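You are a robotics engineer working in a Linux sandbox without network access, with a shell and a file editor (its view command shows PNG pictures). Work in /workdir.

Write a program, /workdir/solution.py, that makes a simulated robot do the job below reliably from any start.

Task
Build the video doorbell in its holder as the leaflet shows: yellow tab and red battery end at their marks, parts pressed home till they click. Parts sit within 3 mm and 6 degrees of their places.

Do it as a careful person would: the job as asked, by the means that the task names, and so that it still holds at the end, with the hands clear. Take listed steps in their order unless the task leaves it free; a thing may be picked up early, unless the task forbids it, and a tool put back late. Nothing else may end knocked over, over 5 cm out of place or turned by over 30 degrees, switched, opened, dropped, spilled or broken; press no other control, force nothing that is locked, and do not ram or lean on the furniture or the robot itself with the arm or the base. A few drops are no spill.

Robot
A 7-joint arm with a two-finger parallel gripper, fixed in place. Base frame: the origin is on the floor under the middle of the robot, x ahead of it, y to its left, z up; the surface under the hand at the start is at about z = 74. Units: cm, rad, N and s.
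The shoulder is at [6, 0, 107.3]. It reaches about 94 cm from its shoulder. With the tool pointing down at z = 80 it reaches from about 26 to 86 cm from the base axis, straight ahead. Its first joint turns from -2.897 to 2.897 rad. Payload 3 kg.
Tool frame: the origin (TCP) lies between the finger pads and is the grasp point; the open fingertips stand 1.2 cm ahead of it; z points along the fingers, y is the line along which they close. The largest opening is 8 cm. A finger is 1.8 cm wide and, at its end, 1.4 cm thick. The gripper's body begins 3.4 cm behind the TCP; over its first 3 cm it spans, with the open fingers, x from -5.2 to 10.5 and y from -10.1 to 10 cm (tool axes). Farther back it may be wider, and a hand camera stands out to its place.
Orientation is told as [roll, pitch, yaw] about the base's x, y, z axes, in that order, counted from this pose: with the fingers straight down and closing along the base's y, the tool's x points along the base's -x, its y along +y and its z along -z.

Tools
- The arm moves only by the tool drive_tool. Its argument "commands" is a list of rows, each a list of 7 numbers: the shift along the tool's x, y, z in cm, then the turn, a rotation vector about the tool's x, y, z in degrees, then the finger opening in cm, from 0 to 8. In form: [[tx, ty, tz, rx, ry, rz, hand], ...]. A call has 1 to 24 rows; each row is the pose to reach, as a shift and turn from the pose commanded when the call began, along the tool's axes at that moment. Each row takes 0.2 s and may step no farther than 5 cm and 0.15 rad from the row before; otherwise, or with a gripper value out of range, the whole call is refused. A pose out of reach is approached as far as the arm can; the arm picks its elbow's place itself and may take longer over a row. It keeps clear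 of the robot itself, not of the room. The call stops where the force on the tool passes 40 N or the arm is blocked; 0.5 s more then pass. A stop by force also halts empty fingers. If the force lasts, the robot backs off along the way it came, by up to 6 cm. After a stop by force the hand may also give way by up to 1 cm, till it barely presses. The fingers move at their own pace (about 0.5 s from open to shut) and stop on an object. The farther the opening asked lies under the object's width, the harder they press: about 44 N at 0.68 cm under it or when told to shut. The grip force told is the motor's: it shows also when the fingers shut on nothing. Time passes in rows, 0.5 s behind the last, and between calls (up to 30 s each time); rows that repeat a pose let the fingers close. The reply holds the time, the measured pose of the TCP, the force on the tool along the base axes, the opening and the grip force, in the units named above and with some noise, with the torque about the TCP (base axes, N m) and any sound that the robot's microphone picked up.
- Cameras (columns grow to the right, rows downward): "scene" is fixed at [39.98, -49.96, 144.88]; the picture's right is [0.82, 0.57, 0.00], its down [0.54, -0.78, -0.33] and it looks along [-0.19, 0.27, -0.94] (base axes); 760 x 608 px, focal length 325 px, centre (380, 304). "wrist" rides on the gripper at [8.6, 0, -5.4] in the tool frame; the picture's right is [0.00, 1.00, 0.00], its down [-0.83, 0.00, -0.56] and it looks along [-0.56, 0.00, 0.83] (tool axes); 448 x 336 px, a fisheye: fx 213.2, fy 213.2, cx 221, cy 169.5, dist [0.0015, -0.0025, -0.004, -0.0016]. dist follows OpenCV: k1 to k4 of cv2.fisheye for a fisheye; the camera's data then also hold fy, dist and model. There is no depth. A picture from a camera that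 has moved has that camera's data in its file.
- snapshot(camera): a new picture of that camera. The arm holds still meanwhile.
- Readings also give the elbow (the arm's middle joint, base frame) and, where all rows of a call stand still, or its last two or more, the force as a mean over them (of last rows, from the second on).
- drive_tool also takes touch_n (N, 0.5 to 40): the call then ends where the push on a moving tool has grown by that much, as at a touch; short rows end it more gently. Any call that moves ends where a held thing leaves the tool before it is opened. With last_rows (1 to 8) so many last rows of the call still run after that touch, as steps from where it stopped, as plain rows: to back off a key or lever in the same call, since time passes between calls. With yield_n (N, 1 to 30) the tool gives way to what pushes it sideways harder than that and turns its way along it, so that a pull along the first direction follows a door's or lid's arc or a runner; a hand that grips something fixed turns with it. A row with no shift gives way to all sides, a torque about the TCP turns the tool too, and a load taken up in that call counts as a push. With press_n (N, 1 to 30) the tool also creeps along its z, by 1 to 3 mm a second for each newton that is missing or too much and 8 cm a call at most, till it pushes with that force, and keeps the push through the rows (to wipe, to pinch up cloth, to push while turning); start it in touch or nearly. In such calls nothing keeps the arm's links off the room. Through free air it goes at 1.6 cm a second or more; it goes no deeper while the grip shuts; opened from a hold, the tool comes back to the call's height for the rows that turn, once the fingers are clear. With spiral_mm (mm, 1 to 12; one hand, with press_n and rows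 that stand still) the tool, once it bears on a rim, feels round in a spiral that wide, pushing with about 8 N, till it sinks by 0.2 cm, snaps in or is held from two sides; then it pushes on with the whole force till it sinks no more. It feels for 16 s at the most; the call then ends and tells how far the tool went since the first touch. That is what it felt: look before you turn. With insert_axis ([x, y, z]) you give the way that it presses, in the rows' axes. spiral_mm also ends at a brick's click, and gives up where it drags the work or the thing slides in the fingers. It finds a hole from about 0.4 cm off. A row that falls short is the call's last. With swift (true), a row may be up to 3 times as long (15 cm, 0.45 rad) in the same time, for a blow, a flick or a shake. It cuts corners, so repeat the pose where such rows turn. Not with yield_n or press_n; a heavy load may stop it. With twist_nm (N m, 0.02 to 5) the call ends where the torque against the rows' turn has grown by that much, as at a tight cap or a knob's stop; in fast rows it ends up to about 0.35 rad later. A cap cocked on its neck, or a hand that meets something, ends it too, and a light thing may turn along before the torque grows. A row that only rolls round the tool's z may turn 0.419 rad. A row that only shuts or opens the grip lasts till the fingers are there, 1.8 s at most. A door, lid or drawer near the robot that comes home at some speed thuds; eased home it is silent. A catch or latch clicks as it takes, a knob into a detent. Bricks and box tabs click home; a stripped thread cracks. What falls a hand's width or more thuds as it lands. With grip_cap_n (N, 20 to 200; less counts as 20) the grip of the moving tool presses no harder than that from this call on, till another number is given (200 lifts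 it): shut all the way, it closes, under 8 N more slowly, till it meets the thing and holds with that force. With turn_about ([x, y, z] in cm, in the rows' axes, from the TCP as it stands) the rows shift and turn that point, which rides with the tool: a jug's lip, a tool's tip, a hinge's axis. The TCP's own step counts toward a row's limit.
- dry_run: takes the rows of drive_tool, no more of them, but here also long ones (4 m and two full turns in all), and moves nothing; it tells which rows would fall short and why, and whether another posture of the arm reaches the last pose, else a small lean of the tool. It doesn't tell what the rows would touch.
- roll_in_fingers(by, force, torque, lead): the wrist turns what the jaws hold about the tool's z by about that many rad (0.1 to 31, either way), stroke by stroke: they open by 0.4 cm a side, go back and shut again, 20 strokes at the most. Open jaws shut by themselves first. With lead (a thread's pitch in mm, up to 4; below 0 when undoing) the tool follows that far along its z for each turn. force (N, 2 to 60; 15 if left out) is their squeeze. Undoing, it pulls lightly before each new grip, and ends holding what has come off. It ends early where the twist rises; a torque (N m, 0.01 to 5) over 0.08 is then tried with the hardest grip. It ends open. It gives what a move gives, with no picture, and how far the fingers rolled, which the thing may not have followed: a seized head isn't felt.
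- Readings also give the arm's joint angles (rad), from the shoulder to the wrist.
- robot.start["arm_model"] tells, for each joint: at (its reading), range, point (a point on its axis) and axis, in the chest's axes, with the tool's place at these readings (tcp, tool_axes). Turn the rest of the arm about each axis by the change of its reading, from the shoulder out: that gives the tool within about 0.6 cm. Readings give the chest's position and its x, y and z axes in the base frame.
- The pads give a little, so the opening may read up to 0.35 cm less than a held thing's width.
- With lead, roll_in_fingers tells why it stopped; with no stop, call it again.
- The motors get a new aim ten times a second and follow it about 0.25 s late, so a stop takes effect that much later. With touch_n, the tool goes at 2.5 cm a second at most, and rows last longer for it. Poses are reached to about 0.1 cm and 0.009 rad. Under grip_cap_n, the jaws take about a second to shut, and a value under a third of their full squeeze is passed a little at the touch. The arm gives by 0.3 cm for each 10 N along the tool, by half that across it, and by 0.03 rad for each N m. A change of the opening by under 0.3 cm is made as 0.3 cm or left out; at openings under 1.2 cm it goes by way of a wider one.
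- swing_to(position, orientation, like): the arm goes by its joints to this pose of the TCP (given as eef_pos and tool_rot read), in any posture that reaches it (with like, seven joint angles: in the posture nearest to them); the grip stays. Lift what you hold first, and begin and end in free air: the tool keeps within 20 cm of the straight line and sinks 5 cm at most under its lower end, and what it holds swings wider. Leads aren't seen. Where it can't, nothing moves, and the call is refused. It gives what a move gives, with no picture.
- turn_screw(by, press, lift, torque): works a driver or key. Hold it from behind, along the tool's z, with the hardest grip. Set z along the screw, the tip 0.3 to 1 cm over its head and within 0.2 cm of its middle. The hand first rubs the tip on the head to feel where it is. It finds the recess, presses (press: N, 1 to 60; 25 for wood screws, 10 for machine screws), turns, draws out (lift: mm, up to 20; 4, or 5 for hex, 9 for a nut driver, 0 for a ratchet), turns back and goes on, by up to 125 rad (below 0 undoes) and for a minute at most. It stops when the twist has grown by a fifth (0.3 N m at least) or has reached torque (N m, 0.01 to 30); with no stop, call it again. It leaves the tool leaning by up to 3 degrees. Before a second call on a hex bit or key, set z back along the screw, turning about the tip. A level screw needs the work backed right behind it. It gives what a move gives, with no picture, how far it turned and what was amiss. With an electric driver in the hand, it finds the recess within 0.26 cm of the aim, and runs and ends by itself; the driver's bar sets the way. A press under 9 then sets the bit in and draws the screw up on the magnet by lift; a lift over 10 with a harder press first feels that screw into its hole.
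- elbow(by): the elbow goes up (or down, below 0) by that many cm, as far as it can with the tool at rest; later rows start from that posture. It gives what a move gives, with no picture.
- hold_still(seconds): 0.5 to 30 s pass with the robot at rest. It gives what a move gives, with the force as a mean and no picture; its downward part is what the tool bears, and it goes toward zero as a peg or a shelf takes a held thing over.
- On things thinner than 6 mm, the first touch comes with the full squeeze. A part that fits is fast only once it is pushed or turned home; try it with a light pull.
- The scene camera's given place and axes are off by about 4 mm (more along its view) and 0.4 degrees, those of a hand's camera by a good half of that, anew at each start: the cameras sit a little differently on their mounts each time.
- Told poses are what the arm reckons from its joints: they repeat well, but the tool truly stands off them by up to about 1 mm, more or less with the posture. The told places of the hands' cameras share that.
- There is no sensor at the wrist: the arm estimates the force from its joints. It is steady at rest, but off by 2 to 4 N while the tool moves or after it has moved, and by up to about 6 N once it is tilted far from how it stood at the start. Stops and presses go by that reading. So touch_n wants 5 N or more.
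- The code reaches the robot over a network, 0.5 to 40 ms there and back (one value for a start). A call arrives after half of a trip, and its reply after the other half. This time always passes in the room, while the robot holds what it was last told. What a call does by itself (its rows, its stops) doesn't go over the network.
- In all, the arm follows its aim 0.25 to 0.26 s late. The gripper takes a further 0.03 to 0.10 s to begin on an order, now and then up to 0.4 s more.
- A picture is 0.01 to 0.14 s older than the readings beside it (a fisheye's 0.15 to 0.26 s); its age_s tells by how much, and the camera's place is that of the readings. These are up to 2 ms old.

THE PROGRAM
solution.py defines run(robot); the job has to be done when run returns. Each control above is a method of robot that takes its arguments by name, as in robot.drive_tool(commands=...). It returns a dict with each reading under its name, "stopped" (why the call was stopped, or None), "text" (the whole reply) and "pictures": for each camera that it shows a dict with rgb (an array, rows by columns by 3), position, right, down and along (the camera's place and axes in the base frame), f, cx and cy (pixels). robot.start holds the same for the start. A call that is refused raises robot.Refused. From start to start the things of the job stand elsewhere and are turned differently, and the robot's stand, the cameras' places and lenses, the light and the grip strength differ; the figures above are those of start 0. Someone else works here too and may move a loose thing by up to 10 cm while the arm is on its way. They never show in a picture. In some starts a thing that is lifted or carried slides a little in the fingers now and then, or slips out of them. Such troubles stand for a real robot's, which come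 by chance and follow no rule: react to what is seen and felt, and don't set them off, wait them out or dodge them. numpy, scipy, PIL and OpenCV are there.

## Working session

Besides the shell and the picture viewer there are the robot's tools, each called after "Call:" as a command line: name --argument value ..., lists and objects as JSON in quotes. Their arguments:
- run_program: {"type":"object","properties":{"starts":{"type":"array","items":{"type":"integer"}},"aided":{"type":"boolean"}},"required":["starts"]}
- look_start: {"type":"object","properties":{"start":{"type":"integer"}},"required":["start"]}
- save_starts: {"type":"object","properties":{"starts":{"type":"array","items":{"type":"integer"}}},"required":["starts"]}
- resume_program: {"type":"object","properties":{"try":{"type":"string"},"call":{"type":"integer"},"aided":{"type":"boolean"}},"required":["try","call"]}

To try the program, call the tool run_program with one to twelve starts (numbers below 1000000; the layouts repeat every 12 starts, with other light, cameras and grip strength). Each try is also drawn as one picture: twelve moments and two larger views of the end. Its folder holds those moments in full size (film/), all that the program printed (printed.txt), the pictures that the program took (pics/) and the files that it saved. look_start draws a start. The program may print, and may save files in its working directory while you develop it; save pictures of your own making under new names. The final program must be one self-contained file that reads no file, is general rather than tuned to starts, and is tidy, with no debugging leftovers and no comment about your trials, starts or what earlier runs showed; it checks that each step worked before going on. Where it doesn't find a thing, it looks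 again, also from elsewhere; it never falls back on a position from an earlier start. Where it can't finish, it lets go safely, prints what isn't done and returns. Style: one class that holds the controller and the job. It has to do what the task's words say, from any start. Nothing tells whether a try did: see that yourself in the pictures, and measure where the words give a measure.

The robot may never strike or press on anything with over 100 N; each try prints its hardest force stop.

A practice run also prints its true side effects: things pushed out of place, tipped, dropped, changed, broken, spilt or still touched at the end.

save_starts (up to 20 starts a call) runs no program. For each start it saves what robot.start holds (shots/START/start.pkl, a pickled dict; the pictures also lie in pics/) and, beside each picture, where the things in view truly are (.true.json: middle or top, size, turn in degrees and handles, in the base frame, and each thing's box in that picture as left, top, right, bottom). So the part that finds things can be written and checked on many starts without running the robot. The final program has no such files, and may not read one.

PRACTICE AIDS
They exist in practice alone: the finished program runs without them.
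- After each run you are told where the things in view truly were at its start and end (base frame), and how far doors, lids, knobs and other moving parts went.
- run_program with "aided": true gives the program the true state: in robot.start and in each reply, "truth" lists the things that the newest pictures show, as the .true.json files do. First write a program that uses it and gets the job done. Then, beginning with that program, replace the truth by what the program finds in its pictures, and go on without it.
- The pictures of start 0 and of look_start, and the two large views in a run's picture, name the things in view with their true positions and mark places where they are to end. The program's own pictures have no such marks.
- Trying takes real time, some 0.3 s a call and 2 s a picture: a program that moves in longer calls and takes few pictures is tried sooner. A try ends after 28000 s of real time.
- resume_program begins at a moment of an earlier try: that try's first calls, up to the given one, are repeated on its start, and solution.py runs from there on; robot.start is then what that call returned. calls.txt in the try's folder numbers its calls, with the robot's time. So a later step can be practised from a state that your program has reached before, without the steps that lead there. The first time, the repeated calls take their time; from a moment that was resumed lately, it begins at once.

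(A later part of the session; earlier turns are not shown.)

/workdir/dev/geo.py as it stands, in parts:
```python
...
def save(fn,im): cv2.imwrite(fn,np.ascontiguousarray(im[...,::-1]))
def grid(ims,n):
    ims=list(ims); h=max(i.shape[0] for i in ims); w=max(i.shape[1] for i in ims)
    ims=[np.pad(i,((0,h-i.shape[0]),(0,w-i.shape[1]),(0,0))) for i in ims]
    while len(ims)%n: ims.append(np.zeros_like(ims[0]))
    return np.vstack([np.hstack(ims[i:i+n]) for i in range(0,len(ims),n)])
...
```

Call:
resume_program --try "runs/010_start1" --call 40 --aided true

```text
start 1: the program ran to its end; ended at 124 s after 44 calls; force stops 0; side effects: bell seal is still touched; picture: runs/011_start1/film.png
truly, at the start (base frame, cm): doorbell board middle [61.0, 21.8, 75.5], turned 67.0 degrees; speaker middle [59.7, 31.2, 75.6], turned -26.0 degrees; light ring middle [75.7, -21.5, 75.2], turned -11.0 degrees; lens seal middle [57.7, -30.6, 75.6], turned 38.0 degrees; doorbell module middle [48.3, -0.7, 75.0], turned 48.0 degrees; battery middle [42.2, 27.6, 74.8], turned -134.0 degrees; bell button middle [39.5, -6.3, 74.9], turned 95.0 degrees; doorbell cover middle [64.4, -25.3, 76.0], turned -93.0 degrees; lens bezel middle [63.0, 14.9, 75.3], turned -104.0 degrees; kit tray middle [60.8, -26.5, 74.8], turned -90.0 degrees; doorbell shell middle [60.8, -2.0, 75.4], turned -90.0 degrees
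truly, at the end (base frame, cm): doorbell board middle [60.8, -2.0, 76.2], turned -91.0 degrees; light ring middle [75.7, -21.5, 75.2], turned -11.0 degrees; lens seal middle [64.8, -2.6, 81.8], turned 26.0 degrees; doorbell module middle [60.9, 2.3, 76.7], turned -90.0 degrees; battery middle [42.2, 27.6, 74.8], turned -134.0 degrees; bell button middle [39.5, -6.3, 74.9], turned 95.0 degrees; doorbell cover middle [64.1, -26.8, 76.0], turned -92.0 degrees; lens bezel middle [63.0, 14.9, 75.3], turned -104.0 degrees; doorbell shell middle [60.8, -1.9, 75.4], turned -90.0 degrees; leaflet middle [85.7, 9.5, 87.3], turned -88.0 degrees; kit tray middle [61.9, 22.3, 74.8], turned -89.0 degrees; kit tray middle [60.5, -28.3, 74.8], turned -88.0 degrees
 grip 28.64 -3.12 2.90 F0 o2.4 g1.7  | 28.6 -3.1 z0.8 y39 t0 [3.2, 3.2, 1.7]
 lift 28.63 -3.07 3.86 F-1 o2.38 g1.0  | 28.6 -3.1 z1.1 y40 t0 [3.2, 3.2, 1.7]
 later 28.61 -3.07 3.91 F1 o2.37 g0.1  | 28.6 -3.1 z0.8 y43 t0 [3.2, 3.2, 1.7]
 open 28.61 -3.09 3.00 F1 o4.35 g0.1  | 30.8 -3.1 z0.2 y2 t88 [3.2, 3.2, 1.7]
 grip 30.82 -3.09 2.91 F-1 o1.95 g0.1  | 32.4 -3.1 z0.1 y20 t69 [3.2, 3.2, 1.7]
 lift 30.79 -3.08 3.88 F-0 o1.95 g0.1  | 32.4 -3.1 z1.1 y20 t69 [3.2, 3.2, 1.7]
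 later 30.80 -3.07 3.88 F-1 o1.95 g0.0  | 32.4 -3.1 z1.1 y20 t69 [3.2, 3.2, 1.7]
 open 30.82 -3.08 2.96 F-1 o4.35 g0.1  | 33.6 -3.1 z0.2 y20 t69 [3.2, 3.2, 1.7]
 grip 33.59 -3.07 2.87 F1 o1.66 g0.1  | 35.1 -3.1 z0.1 y20 t69 [3.2, 3.2, 1.7]
 lift 33.60 -3.05 3.88 F1 o1.66 g0.1  | 35.1 -3.0 z1.1 y20 t69 [3.2, 3.2, 1.7]
 later 33.58 -3.10 3.94 F-0 o1.66 g0.0  | 35.1 -3.1 z1.2 y20 t69 [3.2, 3.2, 1.7]
 open 33.58 -3.09 2.99 F1 o4.35 g0.1  | 36.4 -3.1 z0.2 y21 t69 [3.2, 3.2, 1.7]
 down 35.13 -3.07 3.09 F1 o1.15 g0.0  | 36.4 -3.1 z0.3 y21 t69 [3.2, 3.2, 1.7]
 wall 35.13 -3.07 3.09 F1 o0.0 g26.7 STOP | 35.7 -3.1 z0.4 y20 t70 [3.2, 3.2, 1.7]
 lift 35.15 -3.11 9.08 F-1 o0.0 g27.4  | 35.7 -3.1 z6.4 y20 t70 [3.2, 3.2, 1.7]
[-0.06333333 -0.61666667 -0.27      ]
 over -4.82 0.10 6.23 F-1 o0.0 g27.7  | -4.2 0.1 z3.6 y20 t70 [3.2, 3.2, 1.7]
 touch -4.82 0.12 5.70 F1 o0.0 g27.6 STOP | -4.2 0.1 z3.1 y20 t70 [3.2, 3.2, 1.7]
 open -4.82 0.12 5.70 F0 o0.27 g0.2  | -4.3 0.1 z3.2 y25 t64 [3.2, 3.2, 1.7]
 up -4.85 0.08 9.72 F2 o0.29 g0.1  | -4.3 0.1 z7.1 y25 t64 [3.2, 3.2, 1.7]
```

```bash
cd /workdir; ls; ls dev runs; cat dev/base.py; cat dev/geo.py
```

```text
dev
pics
runs
shots
solution.py
start0
v
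dev:
base.py
e1.py
e2.py
e3.py
e4.py
geo.py
he1.pkl
m1.py
m2.py
meas.py

runs:
002_start1
003_start1
004_start1
005_start1
006_start1
007_start1
008_start1
009_start1
010_start1
011_start1
import numpy as np, cv2, pickle, json, time
from scipy.spatial.transform import Rotation as Rot
R0=np.diag([-1.,1,-1])
def Rtool(rpy): return Rot.from_euler('xyz',rpy).as_matrix()@R0
def wrap(a): return (a+np.pi)%(2*np.pi)-np.pi
def split(p,R):
    z=R[:,2]; ax=np.cross([0,0,-1.],z); s=np.linalg.norm(ax)
    lean=ax/max(s,1e-9)*np.arctan2(s,-z[2]); M=Rot.from_rotvec(-lean).as_matrix()@R@R0
    mid=np.arctan2(p[1],p[0]-6)+.785
    return mid+wrap(np.arctan2(M[1,0],M[0,0])-mid),lean
def join(yaw,lean=(0,0,0)): return Rot.from_rotvec(lean).as_matrix()@Rtool([0,0,yaw])
class Arm:
    def __init__(s,robot):
        s.r=robot; s.last=robot.start; s.hand=s.last['opening']; s.log=[]
    @property
    def p(s): return np.array(s.last['eef_pos'],float)
    @property
    def R(s): return Rtool(s.last['tool_rot'])
    def call(s,rows,**kw):
        s.last=s.r.drive_tool(commands=[[float(x) for x in r]+[float(min(8,s.hand))] for r in rows],**kw)
        if any(k.startswith('out of') for k in s.last): print('SHORT',[v for k,v in s.last.items() if k.startswith('out of')]); s.last['stopped']='short'
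        if s.last.get('heard'): print('   HEARD',s.last['heard'])
        return s.last
    def go(s,p=None,yaw=None,lean=(0,0,0),R=None,hand=None,step=4.,hold=2,**kw):
        p0,Ra=s.p,s.R; p=p0 if p is None else np.array(p,float)
        if R is None: R=Ra if yaw is None else join(yaw,lean)
        if hand is not None: s.hand=hand
        y0,l0=split(p0,Ra); y1,l1=split(p,R)
        n=int(max(1,np.ceil(np.linalg.norm(p-p0)/step),np.ceil((abs(y1-y0)+np.linalg.norm(l1-l0))/.135)))
        way=[(p0+(p-p0)*t,join(y0+(y1-y0)*t,l0+(l1-l0)*t)) for t in np.arange(1,n+1)/n]; way+=way[-1:]*hold
        for i in range(0,len(way),22):
            s.call([np.r_[Ra.T@(q-p0),Rot.from_matrix(Ra.T@Q).as_rotvec(degrees=True)] for q,Q in way[i:i+22]],**kw)
            if s.last['stopped']: break
            p0,Ra=way[i:i+22][-1]
        return s.last
    def nudge(s,d=(0,0,0),step=2.,hold=2,hand=None,**kw):
        if hand is not None: s.hand=hand
        d=s.R.T@np.array(d,float); n=int(max(1,np.ceil(np.linalg.norm(d)/step)))
        return s.call([np.r_[d*min(k/n,1),0,0,0] for k in range(1,n+1+hold)],**kw)
    def snap(s,cam='wrist',name=None):
        r=s.r.snapshot(camera=cam); pic=r['pictures'][cam]
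        s.log.append(dict(name=name,cam=cam,pic=pic,truth=r.get('truth'),read={k:v for k,v in s.last.items() if k not in('pictures','wrist','scene')}))
        return pic
    def save(s,fn='log.pkl'):
        pickle.dump(s.log,open(fn,'wb'))
import numpy as np, cv2, pickle, json
def ray(p,u,v):
    x=(np.asarray(u,float)-p['cx'])/p['f']; y=(np.asarray(v,float)-p['cy'])/p.get('fy',p['f'])
    if p.get('model')=='fisheye':
        rd=np.hypot(x,y); th=rd.copy(); k=p['dist']
        for _ in range(6): th=rd/(1+k[0]*th**2+k[1]*th**4+k[2]*th**6+k[3]*th**8)
        s=np.sin(th)/np.maximum(rd,1e-9); c=np.stack([x*s,y*s,np.cos(th)],-1)
    else:
        c=np.stack([x,y,np.ones_like(x)],-1); c/=np.linalg.norm(c,axis=-1,keepdims=True)
    return c@np.array([p['right'],p['down'],p['along']])
def proj(p,P):
    c=(np.asarray(P,float)-np.array(p['position']))@np.array([p['right'],p['down'],p['along']]).T
    if p.get('model')=='fisheye':
        r=np.hypot(c[...,0],c[...,1]); th=np.arctan2(r,c[...,2]); k=p['dist']
        s=th*(1+k[0]*th**2+k[1]*th**4+k[2]*th**6+k[3]*th**8)/np.maximum(r,1e-9)
    else: s=1/c[...,2]
    return np.stack([p['cx']+p['f']*c[...,0]*s,p['cy']+p.get('fy',p['f'])*c[...,1]*s],-1)
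def onz(p,u,v,z):
    d=ray(p,u,v); o=np.array(p['position']); return o+d*((z-o[2])/d[...,2])[...,None]
def tri(obs):
    A=np.zeros((3,3));b=np.zeros(3)
    for p,u,v in obs:
        d=ray(p,u,v); M=np.eye(3)-np.outer(d,d); A+=M;b+=M@np.array(p['position'])
    return np.linalg.solve(A,b)
def ortho(p,c,z,half,ppc,yaw=0,interp=cv2.INTER_CUBIC):
    hx,hy=half if np.ndim(half) else (half,half)
    a=np.arange(-hx*ppc,hx*ppc+1)/ppc; b=np.arange(-hy*ppc,hy*ppc+1)/ppc
    X,Y=np.meshgrid(a,-b); co,si=np.cos(yaw),np.sin(yaw)
    P=np.stack([c[0]+co*X-si*Y,c[1]+si*X+co*Y,np.full_like(X,z)],-1)
    uv=proj(p,P).astype(np.float32)
    return cv2.remap(p['rgb'],uv[...,0],uv[...,1],interp)
def save(fn,im): cv2.imwrite(fn,np.ascontiguousarray(im[...,::-1]))
def grid(ims,n):
    ims=list(ims); h=max(i.shape[0] for i in ims); w=max(i.shape[1] for i in ims)
    ims=[np.pad(i,((0,h-i.shape[0]),(0,w-i.shape[1]),(0,0))) for i in ims]
    while len(ims)%n: ims.append(np.zeros_like(ims[0]))
    return np.vstack([np.hstack(ims[i:i+n]) for i in range(0,len(ims),n)])
def crop(p,c,half,n=300,g=.6):
    o=np.array(p['position']); d=np.array(c)-o; d/=np.linalg.norm(d)
    r=np.array(p['right'])-d*(d@p['right']); r/=np.linalg.norm(r); dn=np.cross(d,r)
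    hx,hy=half if np.ndim(half) else (half,half)
    a,b=np.meshgrid(np.linspace(-hx,hx,n),np.linspace(-hy,hy,int(n*hy/hx)))
    uv=proj(p,np.array(c)+a[...,None]*r+b[...,None]*dn).astype('f4')
    im=cv2.remap(p['rgb'],uv[...,0],uv[...,1],cv2.INTER_CUBIC)
    return (255*(im/255.)**g).astype('u1')[::-1,::-1]
def gam(im,g=.6): return (255*(im/255.)**g).astype('u1')
def ticks(im,half,ppc,st=1):
    im=im.copy(); hx,hy=half
    for x in np.arange(-int(hx),int(hx)+.1,st):
        u=int(round((x+hx)*ppc)); cv2.line(im,(u,0),(u,8 if x else 20),(255,255,0),1); cv2.line(im,(u,im.shape[0]-8),(u,im.shape[0]),(255,255,0),1)
    for y in np.arange(-int(hy),int(hy)+.1,st):
        v=int(round((hy-y)*ppc)); cv2.line(im,(0,v),(8 if y else 20,v),(255,255,0),1)
    return im
```

```bash
cd /workdir; cat dev/meas.py; cat dev/e4.py; cat dev/m2.py | head -80
```

```text
from geo import *
from scipy.optimize import least_squares
from scipy.spatial.transform import Rotation as Rot
def rrect(cx,cy,hx,hy,r,z,n):
    """fixed topology: n=(nx,ny,nc) points per long side, short side, corner"""
    nx,ny,nc=n; P=[];O=[]
    for k,(sx,sy) in enumerate(((1,1),(-1,1),(-1,-1),(1,-1))):
        a=(k+(np.arange(nc)+.5)/nc)*np.pi/2 if nc else np.zeros(0)
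        o=np.c_[np.cos(a),np.sin(a)]; P.append(o*r+[sx*(hx-r),sy*(hy-r)]);O.append(o)
    for s in (1,-1):
        t=((np.arange(nx)+.5)/max(nx,1)*2-1)*(hx-r); P.append(np.c_[t,0*t+s*hy]);O.append(np.c_[0*t,0*t+s])
        t=((np.arange(ny)+.5)/max(ny,1)*2-1)*(hy-r); P.append(np.c_[0*t+s*hx,t]);O.append(np.c_[0*t+s,0*t])
    P=np.vstack(P)+[cx,cy];O=np.vstack(O)
    return np.c_[P,np.full(len(P),z)],np.c_[O,np.zeros(len(O))]
def circ(cx,cy,r,z,n=12): return rrect(cx,cy,r,r,r,z,(0,0,n))
def corr(p,he):
    A=np.array([p['right'],p['down'],p['along']]).T
    q=dict(p); q['position']=np.array(p['position'])+A@he[:3]
    B=A@Rot.from_rotvec(he[3:]).as_matrix(); q['right'],q['down'],q['along']=B.T
    return q
def world(pose,P,O):
    R=Rot.from_euler('xyz',[pose[4],pose[5],pose[3]]).as_matrix()
    return P@R.T+pose[:3],O@R.T,R
def search(p,uv,n,r,pol=None):
    if 'img' not in p: p['img']=cv2.GaussianBlur(np.sqrt(p['rgb'].astype('f4')/255),(0,0),.6)
    s=np.arange(-r-1,r+1.01,.5); t=np.c_[-n[:,1],n[:,0]]
    pr=0
    for o in (-1,0,1):
        q=(uv[:,None]+s[None,:,None]*n[:,None]+o*t[:,None]).astype('f4')
        pr=pr+cv2.remap(p['img'],q[...,0],q[...,1],cv2.INTER_CUBIC)/3
    g=pr[:,2:]-pr[:,:-2]; s=s[1:-1]
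    m=np.linalg.norm(g,axis=2)
    if pol is not None:
        pol=np.array(pol,float); m=np.maximum(g@(pol/np.linalg.norm(pol)),0)
    pk=(m[:,1:-1]>=m[:,2:])&(m[:,1:-1]>=m[:,:-2])
    sc=m[:,1:-1]*pk*np.exp(-.5*(s[1:-1]/r)**2); k=sc.argmax(1)+1; i=np.arange(len(k))
    a,b,c=m[i,k-1],m[i,k],m[i,k+1]
    d=s[k]+.5*np.clip(.5*(a-c)/np.minimum(a-2*b+c,-1e-9),-.5,.5)
    return d,np.where(sc.max(1)>0,b,0)
def fit(objs,he,free_he=True,radii=(6,4,3,2,1.5,1.5),prior=.3):
    """objs: dict(model(dims)->[(P,O,vis,pol)], dims{}, free[], pose, pfree[], views)"""
    he=np.array(he,float)
    def pack(): return np.r_[he if free_he else [],np.concatenate([np.r_[np.array(o['pose'])[o['pfree']],[o['dims'][k] for k in o['free']]] for o in objs])]
    def unpack(x):
        i=0
        if free_he: he[:]=x[:6]; i=6
        for o in objs:
            o['pose']=np.array(o['pose'],float); n=len(o['pfree']); o['pose'][o['pfree']]=x[i:i+n]; i+=n
            for k in o['free']: o['dims'][k]=x[i]; i+=1
    x0=pack()
    for r in radii:
        obs=[]
        for o in objs:
            M=o['model'](o['dims']); ob=[]
            for p in o['views']:
                q=corr(p,he); oo=[]
                for P,O,vis,pol in M:
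                    W,Ow,R=world(o['pose'],P,O); uv=proj(q,W)
                    t=proj(q,W+.01*np.cross(R[:,2],Ow))-uv; t/=np.linalg.norm(t,axis=1)[:,None]; n=np.c_[t[:,1],-t[:,0]]
                    n*=np.sign(((proj(q,W+.01*Ow)-uv)*n).sum(1))[:,None]
                    d,m=search(p,uv,n,r,pol)
                    v=q['position']-W; v/=np.linalg.norm(v,axis=1)[:,None]; f=(v*Ow).sum(1)
                    ok=(m>.012)&(np.hypot(uv[:,0]-221,uv[:,1]-169)<215)&(uv[:,1]>4)&(uv[:,1]<(300 if o.get('all') else 215))
                    if vis==1: ok&=f>.1
                    if vis==-1: ok&=f<-.1
                    oo.append((uv+n*d[:,None],n,ok*np.sqrt(np.minimum(m/.06,1))))
                ob.append([np.concatenate(z) for z in zip(*oo)])
            obs.append(ob)
        def res(x):
            unpack(x); out=[]
            for o,ob in zip(objs,obs):
                M=o['model'](o['dims']); W=world(o['pose'],np.vstack([m[0] for m in M]),np.zeros((1,3)))[0]; o['res']=[]
                for p,(e,n,w) in zip(o['views'],ob):
                    rr=((proj(corr(p,he),W)-e)*n).sum(1); out.append(rr*w); o['res'].append(rr[w>0])
            return np.concatenate(out+[(x-x0)*prior])
        sol=least_squares(res,pack(),loss='cauchy',f_scale=max(.3,r/5),max_nfev=8); res(sol.x)
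    return he
def draw(o,he,half,n=450):
    ims=[]
    for p in o['views']:
        q=corr(p,he); c=np.array(o['pose'][:3])+[0,0,o.get('up',.8)]; im=crop(q,c,half,n).copy()
        oo=q['position']; d=c-oo; D=np.linalg.norm(d); d/=D; r=q['right']-d*(d@q['right']); r/=np.linalg.norm(r); dn=np.cross(d,r)
        for P,O,vis,pol in o['model'](o['dims']):
            W,Ow,R=world(o['pose'],P,O); v=W-oo; f=-(v*Ow).sum(1)
            if vis: v=v[f*vis>0]
            v=v*D/(v@d)[:,None]
            for a,b in zip(v@r,v@dn): cv2.circle(im,(int((half-a)/2/half*(n-1)*16),int((half-b)/2/half*(n-1)*16)),12,(255,0,255),-1,cv2.LINE_AA,4)
        ims.append(im)
    return ims
def report(o):
    print(np.round(o['pose'][:3],3),np.round(np.degrees(o['pose'][3:]),2),{k:round(float(v),3) for k,v in o['dims'].items()},'mad',[round(float(np.median(np.abs(r))),2) for r in o['res'] if len(r)])
def run(robot):
    a=Arm(robot)
    S=np.array([60.8,-2.0,74]); sy=-np.pi/2; n='lens seal'
    ex=np.array([np.cos(sy),np.sin(sy),0]); ey=np.array([-ex[1],ex[0],0]); E=np.array([ex,ey,[0,0,1]])
    def tt(n):
        for t in a.last.get('truth',[]):
            if t['name']==n: return t
    def tr(n):
        t=tt(n)
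        if t:
            d=np.array(t['centre'])-S
            return f"| {d@ex:.1f} {d@ey:.1f} z{t['foot_top_z'][0]-74:.1f} y{t['yaw']:.0f} t{t['tilt']} {t['size']}"
    def say(tag):
        l=a.last; d=a.p-S
        print(f" {tag} {d@ex:.2f} {d@ey:.2f} {d[2]:.2f} F{l['force'][2]:.0f} o{l['opening']} g{l['grasp_force']:.1f}",'STOP' if l['stopped'] else '',tr(n))
    a.go([57.7,-30.6,83],0,hand=4.4); a.snap()
    for o in (2.4,2.0,1.7):
        c=np.array(tt(n)['centre']); a.go([c[0],c[1],74.8+.9+1.2],0,hand=4.4)
        a.nudge(hand=o,hold=6); say('grip'); a.nudge([0,0,1.],step=.5); say('lift'); a.snap(name=f'o{o}')
        a.nudge([0,6,0],step=2,hold=1);a.nudge([0,-6,0],step=2,hold=10); say('later')
        a.nudge([0,0,-.9]); a.nudge(hand=4.4,hold=3); say('open')
    a.nudge([0,0,3]); c=np.array(tt(n)['centre'])
    a.go([c[0],c[1]+1.35,79],0,hand=1.2); a.go([c[0],c[1]+1.35,74.8+1.1+1.2],0,step=.4,touch_n=5); say('down')
    a.nudge(hand=0,hold=6,grip_cap_n=20); say('wall'); a.nudge([0,0,6]); say('lift'); a.snap(name='wall')
    off=np.mean([np.array(tt(n)['centre'])-a.nudge([.03,.03,0])['eef_pos'] for k in range(3)],0); print(off)
    q=S-4.2*ex-off; q[2]=74+3.9+1.1+1.2
    a.go(q+[0,0,4],0); a.go(q,0); say('over'); a.snap(name='over')
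    a.nudge([0,0,-2],step=.2,touch_n=5,hold=0); say('touch'); a.snap(name='in')
    a.nudge(hand=.8,hold=5); say('open'); a.nudge([0,0,4]); say('up')
    a.go(S+[4,0,8],0,hand=8); a.snap(name='after')
    a.save()
from m1 import *
he=pickle.load(open('he1.pkl','rb'))
T={t['name']:t for t in json.load(open('../shots/1/pics/000_scene.true.json'))['things']}
def mk(n,model,dims,pfree=(0,1),views=None,**k):
    t=T[n]; return dict(model=model,dims=dims,free=list(dims),pose=[*t['centre'][:2],t['foot_top_z'][0]-.04,np.radians(t['yaw']),0,0],pfree=list(pfree),views=views or V(n),all=n!='doorbell board',**k)
G=(-1,2,-1);D=(1,1,1);W=(-1,-1,-1)
def board(d):
    return [(*rrect(0,0,d['x'],d['y'],d['r'],d['z'],(40,8,3)),-1,(1,0,0)),(*rrect(0,0,d['x'],d['y'],d['r'],0,(40,8,3)),1,(1,0,0)),
      (*circ(d['mx'],0,d['mo'],d['mz']),-1,G),(*circ(d['mx'],0,d['mi'],d['mz']),1,(1,-2,1)),(*circ(d['mx'],0,d['mo'],d['z']),1,G),(*circ(d['mx'],0,d['mi'],d['z']),-1,(1,-2,1)),
      (*rrect(d['bx'],d['by'],d['bw'],d['bh'],0,d['bz'],(10,10,0)),1,(1,-2,1)),(*rrect(d['bx'],d['by'],d['bw'],d['bh'],0,d['z'],(10,10,0)),-1,(1,-2,1)),
      (*rrect(d['sx'],d['sy'],d['sw'],d['sh'],0,d['sz'],(5,10,0)),1,(1,-2,1)),(*rrect(d['sx'],d['sy'],d['sw'],d['sh'],0,d['z'],(5,10,0)),-1,(1,-2,1)),
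      (*circ(d['px'],0,d['pr'],d['pz'],5),-1,W),(*circ(d['px'],0,d['pr'],d['z'],5),1,W),(*circ(d['h1'],d['hy'],d['hr'],d['z'],3),1,(-1,0,0)),(*circ(d['h2'],d['hy'],d['hr'],d['z'],3),1,(-1,0,0))]
O=[mk('doorbell board',board,dict(x=6.1,y=1.85,r=.6,z=.16,mx=-4.2,mo=1.6,mi=1.4,mz=.45,bx=-.6,by=0,bw=1.55,bh=1.7,bz=.5,sx=1.95,sy=-.3,sw=.62,sh=1.22,sz=.5,px=4.2,pr=.5,pz=1.4,h1=-2.5,h2=2.7,hy=1.4,hr=.25),(0,1,3),up=.3)]
def tube(d): return [(*circ(0,0,d['ro'],d['h']),-1,D),(*circ(0,0,d['ro'],0),1,D),(*circ(0,0,d['ri'],d['h']),1,W),(*circ(0,0,d['ri'],0),-1,W)]
O+=[mk('lens seal',tube,dict(ro=1.6,ri=1.4,h=1.7))]
def ring(d): return [(*circ(0,0,d['rt'],d['h']),-1,(2,-1,-1)),(*circ(0,0,d['ro'],0),1,(2,-1,-1)),(*circ(0,0,d['ri'],d['h']),-1,D),(*circ(0,0,d['ri'],d['h']),1,D),(*circ(0,0,d['rm'],d['hm']),1,W)]
O+=[mk('light ring',ring,dict(ro=1.35,rt=1.35,ri=1.15,h=2.4,rm=1.45,hm=1.9))]
def bez(d): return [(*circ(0,0,d['rt'],d['h']),-1,(1,0,0)),(*circ(0,0,d['ro'],d['z']),1,(1,0,0))]
O+=[mk('lens bezel',bez,dict(ro=1.7,rt=1.7,h=1.1,z=0.))]
O+=[mk('bell button',lambda d:[(*circ(0,0,d['r'],d['h']),0,W)],dict(r=1.1,h=1.9))]
O+=[mk('speaker',lambda d:[(*rrect(0,0,d['x'],d['y'],0,d['h'],(5,12,0)),0,(0,-1,-1)),(*rrect(0,0,d['a'],d['b'],d['a'],d['h'],(0,8,3)),0,D)],dict(x=.55,y=1.15,h=1.6,a=.38,b=.95),(0,1,3))]
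def bat(d): return [(*rrect(0,0,d['x'],d['y'],0,d['h'],(12,12,0)),-1,None),(*rrect(0,0,d['x'],d['y'],0,0,(12,12,0)),1,None),(np.c_[np.linspace(-1.3,1.3,10),np.full(10,d['s']),np.full(10,d['h'])],np.tile([0,1.,0],(10,1)),0,(1,0,-1))]
O+=[mk('battery',bat,dict(x=1.45,y=1.6,h=1.7,s=.9),(0,1,3))]
def mod(d): return [(*circ(0,0,d['r'],0.05),1,(1,0,1)),(*circ(0,0,d['r'],d['g']),1,G),(*rrect(d['cx'],d['cy'],d['x'],d['y'],d['x'],d['h'],(0,4,5)),-1,D)]
O+=[mk('doorbell module',mod,dict(r=1.2,g=.45,cx=0,cy=0,x=.62,y=1.05,h=2.),(0,1))]
ims=[]
for o in O:
    fit([o],he,False,radii=(4,3,2,2,1.5,1.5)); report(o)
    if o is not O[0]: d=draw(o,he,2.2,225); ims+=[d[0],d[min(8,len(d)-1)]]
d=draw(O[0],he,7,600)
save('../v/b.png',np.vstack([grid([d[0],d[9],d[12]],3),grid(ims,8)]))
```

View /workdir/start0/pics/000_scene.png

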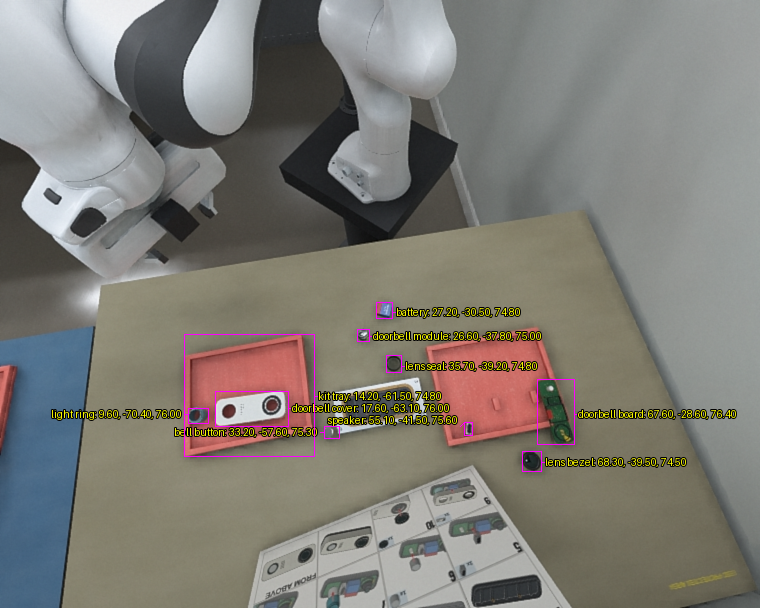

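View /workdir/start0/pics/000_wrist.png

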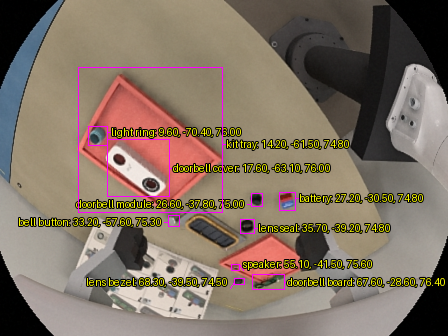

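```bash
cd /workdir; cat dev/e2.py; cat dev/e3.py; ls v | head -50; python -c "
import json
t=json.load(open('shots/1/pics/000_scene.true.json'))
print(t.keys())
for x in t['things']: print(x)
"
```

```text
def run(robot):
    a=Arm(robot)
    T={t['name']:t for t in robot.start['truth']}
    S=np.array([60.8,-2.0,74]); sy=-np.pi/2
    ex=np.array([np.cos(sy),np.sin(sy),0]); ey=np.array([-ex[1],ex[0],0]); E=np.array([ex,ey,[0,0,1]])
    def tt(n):
        for t in a.last.get('truth',[]):
            if t['name']==n: return t
    def tr(n):
        t=tt(n)
        if t:
            d=np.array(t['centre'])-S
            return f"| {d@ex:.1f} {d@ey:.1f} z{t['foot_top_z'][0]-74:.1f} y{t['yaw']:.0f} t{t['tilt']}"
    def say(tag,n):
        l=a.last; d=a.p-S
        print(f" {tag} {d@ex:.2f} {d@ey:.2f} {d[2]:.2f} F{l['force'][2]:.0f} o{l['opening']} g{l['grasp_force']:.0f}",'STOP' if l['stopped'] else '',tr(n))
    jobs=[('doorbell board',(0,0),np.pi/2,.25,-.6,5.2,1.5,2.2),('doorbell module',(-4.2,0),0,1.35,0,3.5,1.7,2.2),('battery',(-.6,0),np.pi/2,.8,0,4.5,1.7,2.2),
      ('speaker',(1.9,-.33),np.pi/2,.8,.2,3.6,1.7,2.3),('bell button',(4.2,0),None,.8,0,3.6,2.4,2.9),('light ring',(4.2,0),None,1.2,0,4.2,1.7,4.3),('lens seal',(-4.2,0),None,.9,0,4.4,2.1,3.0),
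      ('doorbell cover',(0,0),np.pi/2,1.0,0,6.5,1.7,2.3),('lens bezel',(-4.2,0),None,.5,0,4.6,3.8,4.2)]
    for n,seat,gd,tip,gx,op,zs,zr in jobs:
        print(n)
        t=T[n]; c=np.array(t['centre']); py=np.radians(t['yaw']); foot=t['foot_top_z'][0]
        if gd is None: yaw=0; y2=np.pi/2
        else:
            yaw=py+gd-np.pi/2; y2=sy+gd-np.pi/2
            if abs(wrap(yaw))>np.pi/2+.2: yaw+=np.pi; y2+=np.pi
        p=np.r_[c[:2]+gx*np.array([np.cos(py),np.sin(py)]),foot+tip+1.2]
        a.go([p[0],p[1],84],yaw,hand=op); a.snap(name=n+'_pre')
        a.go(p,yaw,step=2,touch_n=8)
        a.nudge(hand=2.9 if 'seal' in n else 0,grip_cap_n=20 if 'seal' in n else 45,hold=7); say('grip',n); a.snap(name=n+'_grip')
        a.nudge([0,0,8]); a.snap(name=n+'_held')
        q=S+ex*(seat[0]+gx)+ey*seat[1]+[0,0,zs+tip+1.2]
        a.go([q[0],q[1],85],y2); 
        a.go(q+[0,0,2.9 if n!='lens bezel' else 1.2],y2,step=2); a.snap(name=n+'_over'); say('over',n)
        offs=[]
        for k in range(6):
            a.go(q+[k*.037,-k*.053,2.9+k*.017],y2); offs.append(np.array(tt(n)['centre'])-a.p)
        off=np.mean(offs,0); off[2]=-(tip+1.2); print(' off',np.round(E@off,2))
        base=S+ex*seat[0]+ey*seat[1]-off; mid=np.zeros(3)
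        if 'seal' in n: a.go(base+[0,0,4],y2)
        for ax in (1,0):
            res=[];good=[]
            for d in (0,.07,.14,.21,.3,-.07,-.14,-.21,-.3):
                if res and d!=-.07 and d*res[-1][0]>0 and res[-1][2]>zr-.25 and res[-1][0]!=0 and good: continue
                a.go(base+mid+E[ax]*d+[0,0,zr+.3],y2)
                a.go(base+mid+E[ax]*d+[0,0,max(zs+.15,zr-.9)],y2,step=.15,touch_n=5,hold=0)
                w=E@(a.p+off-S); res.append((d,w[ax],w[2]))
                if w[2]<zr-.25: good.append(d)
                a.nudge([0,0,zr+.3-w[2]],hold=1)
            print(' ','xy'[ax],' '.join(f'{r[1]:.2f}:{r[2]:.2f}' for r in sorted(res)),tr(n))
            if good: mid=mid+E[ax]*(max(good)+min(good))/2
        a.go(base+mid+[0,0,zr+.3],y2)
        a.go(base+mid+[0,0,zs-.6],y2,step=.2,touch_n=6); say('touch',n)
        if n!='doorbell board' and 'seal' not in n:
          for k in range(12):
            a.nudge([0,0,-.2])
            if a.last['force'][2]>28 or a.last['stopped'] or a.last.get('heard'): break
          say('push',n)
          a.nudge([0,0,a.last['force'][2]/25])
        a.snap(name=n+'_in')
        a.nudge(hand=a.last['opening']+.8,hold=3)
        a.nudge([0,0,6]); say('up',n)
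        a.go(S+[4,0,8],0,hand=8); a.snap(name=n+'_after')
    a.save()
def run(robot):
    a=Arm(robot)
    T={t['name']:t for t in robot.start['truth']}
    S=np.array([60.8,-2.0,74]); sy=-np.pi/2
    ex=np.array([np.cos(sy),np.sin(sy),0]); ey=np.array([-ex[1],ex[0],0]); E=np.array([ex,ey,[0,0,1]])
    def tt(n):
        for t in a.last.get('truth',[]):
            if t['name']==n: return t
    def tr(n):
        t=tt(n)
        if t:
            d=np.array(t['centre'])-S
            return f"| {d@ex:.1f} {d@ey:.1f} z{t['foot_top_z'][0]-74:.1f} y{t['yaw']:.0f} t{t['tilt']} {t['size']}"
    def say(tag,n):
        l=a.last; d=a.p-S
        print(f" {tag} {d@ex:.2f} {d@ey:.2f} {d[2]:.2f} F{l['force'][2]:.0f} o{l['opening']} g{l['grasp_force']:.1f}",'STOP' if l['stopped'] else '',tr(n))
    def fine(q,yaw):
        a.go(q,yaw); out=[]
        for k in range(3):
            e=q-a.p; out.append(np.round(e*100).astype(int)); 
            if np.linalg.norm(e[:2])<.03: break
            a.go(q,yaw,hold=1)
        print('  fine',*out,np.round(split(a.p,a.R)[1],3),round(wrap(split(a.p,a.R)[0]-yaw),3))
    jobs=[('doorbell board',(0,0),np.pi/2,.25,-.6,5.2,1.5,2.2),('doorbell module',(-4.2,0),0,1.35,0,3.5,1.7,2.2),('lens seal',(-4.2,0),None,.9,0,4.4,2.1,3.8),
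      ('speaker',(1.95,-.3),np.pi/2,.8,.2,3.6,1.7,2.3)]
    for n,seat,gd,tip,gx,op,zs,zr in jobs:
        print(n)
        t=T[n]; c=np.array(t['centre']); py=np.radians(t['yaw']); foot=t['foot_top_z'][0]
        if gd is None: yaw=0; y2=np.pi/2
        else:
            yaw=py+gd-np.pi/2; y2=sy+gd-np.pi/2
            if abs(wrap(yaw))>np.pi/2+.2: yaw+=np.pi; y2+=np.pi
        p=np.r_[c[:2]+gx*np.array([np.cos(py),np.sin(py)]),foot+tip+1.2]
        a.go([p[0],p[1],84],yaw,hand=op); a.snap(name=n+'_pre')
        fine(p,yaw)
        if 'seal' in n:
            for o in (3.3,2.9,2.6,2.3,2.0,1.7):
                a.nudge(hand=o,hold=4); say('grip',n)
            a.nudge(hand=3.6,hold=4); say('open',n)
            a.nudge(hand=2.7,hold=6); say('grip',n)
        else: a.nudge(hand=0,grip_cap_n=45,hold=7); say('grip',n)
        a.nudge([0,0,8]); a.snap(name=n+'_held'); say('held',n)
        q=S+ex*(seat[0]+gx)+ey*seat[1]+[0,0,zs+tip+1.2]
        a.go([q[0],q[1],85],y2); a.go(q+[0,0,2.9],y2); a.snap(name=n+'_over'); say('over',n)
        if n=='speaker':
            for d in ((.25,0),(0,.3),(-.2,-.2)):
                fine(q+[0,0,zr-zs+.2]+ex*d[0]+ey*d[1],y2); a.nudge([0,0,-.6],step=.15,touch_n=5,hold=0); say('touch',n)
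                t0=a.last['time']; a.nudge(hold=3,press_n=10,spiral_mm=4); say('spiral',n); print(a.last['time']-t0,{k:v for k,v in a.last.items() if k not in robot.start and 'joints' not in k})
                a.nudge([0,0,1.5])
        fine(q+[0,0,zr-zs+.2],y2)
        a.nudge([0,0,zs-zr-.7],step=.2,touch_n=6,hold=0); say('touch',n)
        if n!='doorbell board' and 'seal' not in n:
            t0=a.last['time']; a.nudge(hold=12,press_n=26); say('press',n); print(a.last['time']-t0,{k:v for k,v in a.last.items() if k not in robot.start and 'joints' not in k})
            a.nudge([0,0,a.last['force'][2]/25])
        a.snap(name=n+'_in')
        a.nudge(hand=a.last['opening']+1.2,hold=3); say('open',n)
        a.nudge([0,0,6]); say('up',n)
        a.go(S+[4,0,8],0,hand=8); a.snap(name=n+'_after')
    a.save()
a.png
b.png
sc0.png
sc1.png
sc2.png
wr.png
dict_keys(['time_s', 'things'])
{'name': 'doorbell board', 'centre': [61.0, 21.8, 75.5], 'size': [12.2, 3.8, 1.4], 'yaw': 67.0, 'tilt': 0, 'foot_top_z': [74.8, 76.2], 'box': [427, 328, 445, 347]}
{'name': 'speaker', 'centre': [59.7, 31.2, 75.6], 'size': [1.1, 2.3, 1.6], 'yaw': -26.0, 'tilt': 0, 'foot_top_z': [74.8, 76.4]}
{'name': 'light ring', 'centre': [75.7, -21.5, 75.2], 'size': [2.9, 2.9, 2.4], 'yaw': -11.0, 'tilt': 0, 'foot_top_z': [74.0, 76.4], 'box': [533, 433, 551, 452]}
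{'name': 'lens seal', 'centre': [57.7, -30.6, 75.6], 'size': [3.2, 3.2, 1.7], 'yaw': 38.0, 'tilt': 0, 'foot_top_z': [74.8, 76.5], 'box': [463, 472, 482, 494]}
{'name': 'doorbell module', 'centre': [48.3, -0.7, 75.0], 'size': [2.5, 2.5, 2.0], 'yaw': 48.0, 'tilt': 0, 'foot_top_z': [74.0, 76.0], 'box': [401, 375, 411, 386]}
{'name': 'battery', 'centre': [42.2, 27.6, 74.8], 'size': [2.9, 3.2, 1.7], 'yaw': -134.0, 'tilt': 0, 'foot_top_z': [74.0, 75.7], 'box': [376, 324, 388, 334]}
{'name': 'bell button', 'centre': [39.5, -6.3, 74.9], 'size': [2.2, 2.2, 1.9], 'yaw': 95.0, 'tilt': 0, 'foot_top_z': [74.0, 75.9], 'box': [370, 389, 379, 400]}
{'name': 'doorbell cover', 'centre': [64.4, -25.3, 76.0], 'size': [13.6, 5.0, 2.4], 'yaw': -93.0, 'tilt': 0, 'foot_top_z': [74.8, 77.2], 'box': [477, 425, 523, 494]}
{'name': 'lens bezel', 'centre': [63.0, 14.9, 75.3], 'size': [3.4, 3.4, 1.1], 'yaw': -104.0, 'tilt': 0, 'foot_top_z': [74.8, 75.9], 'box': [441, 343, 452, 351]}
{'name': 'kit tray', 'centre': [60.8, -26.5, 74.8], 'size': [25.0, 20.0, 1.7], 'yaw': -90.0, 'tilt': 0, 'foot_top_z': [74.0, 75.7], 'box': [422, 414, 568, 540]}
{'name': 'doorbell shell', 'centre': [60.8, -2.0, 75.4], 'size': [13.6, 5.0, 1.3], 'yaw': -90.0, 'tilt': 0, 'foot_top_z': [74.8, 76.1], 'box': [439, 365, 467, 399]}
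```

```bash
cd /workdir/dev; cat > t1.py <<'E'
from geo import *
L=pickle.load(open('../runs/009_start1/log.pkl','rb'))
print([l['name'] for l in L])
ims=[l['pic']['rgb'] for l in L if l['name'].endswith('_pre')]
save('../v/a.png',grid(ims,3))
ims=[l['pic']['rgb'] for l in L if l['name'].endswith('_over')]
save('../v/b.png',grid(ims,3))
print({k:v for k,v in L[0]['pic'].items() if k!='rgb'})
E
python t1.py
```

```text
['doorbell board_pre', 'doorbell board_grip', 'doorbell board_held', 'doorbell board_over', 'doorbell board_in', 'doorbell board_after', 'doorbell module_pre', 'doorbell module_grip', 'doorbell module_held', 'doorbell module_over', 'doorbell module_in', 'doorbell module_after', 'battery_pre', 'battery_grip', 'battery_held', 'battery_over', 'battery_in', 'battery_after', 'speaker_pre', 'speaker_grip', 'speaker_held', 'speaker_over', 'speaker_in', 'speaker_after', 'bell button_pre', 'bell button_grip', 'bell button_held', 'bell button_over', 'bell button_in', 'bell button_after', 'light ring_pre', 'light ring_grip', 'light ring_held', 'light ring_over', 'light ring_in', 'light ring_after', 'lens seal_pre', 'lens seal_grip', 'lens seal_held', 'lens seal_over', 'lens seal_in', 'lens seal_after', 'doorbell cover_pre', 'doorbell cover_grip', 'doorbell cover_held', 'doorbell cover_over', 'doorbell cover_in', 'doorbell cover_after', 'lens bezel_pre', 'lens bezel_grip', 'lens bezel_held', 'lens bezel_over', 'lens bezel_in', 'lens bezel_after']
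{'position': array([57.31, 13.48, 89.47]), 'right': array([-0.9185,  0.3954, -0.0022]), 'down': array([0.3262, 0.7608, 0.561 ]), 'along': array([ 0.2236,  0.5145, -0.8278]), 'f': 213.2, 'cx': 221.0, 'cy': 169.5, 'fy': 213.2, 'dist': array([ 0.0015, -0.0025, -0.004 , -0.0016]), 'model': 'fisheye', 'age_s': 0.203}
```

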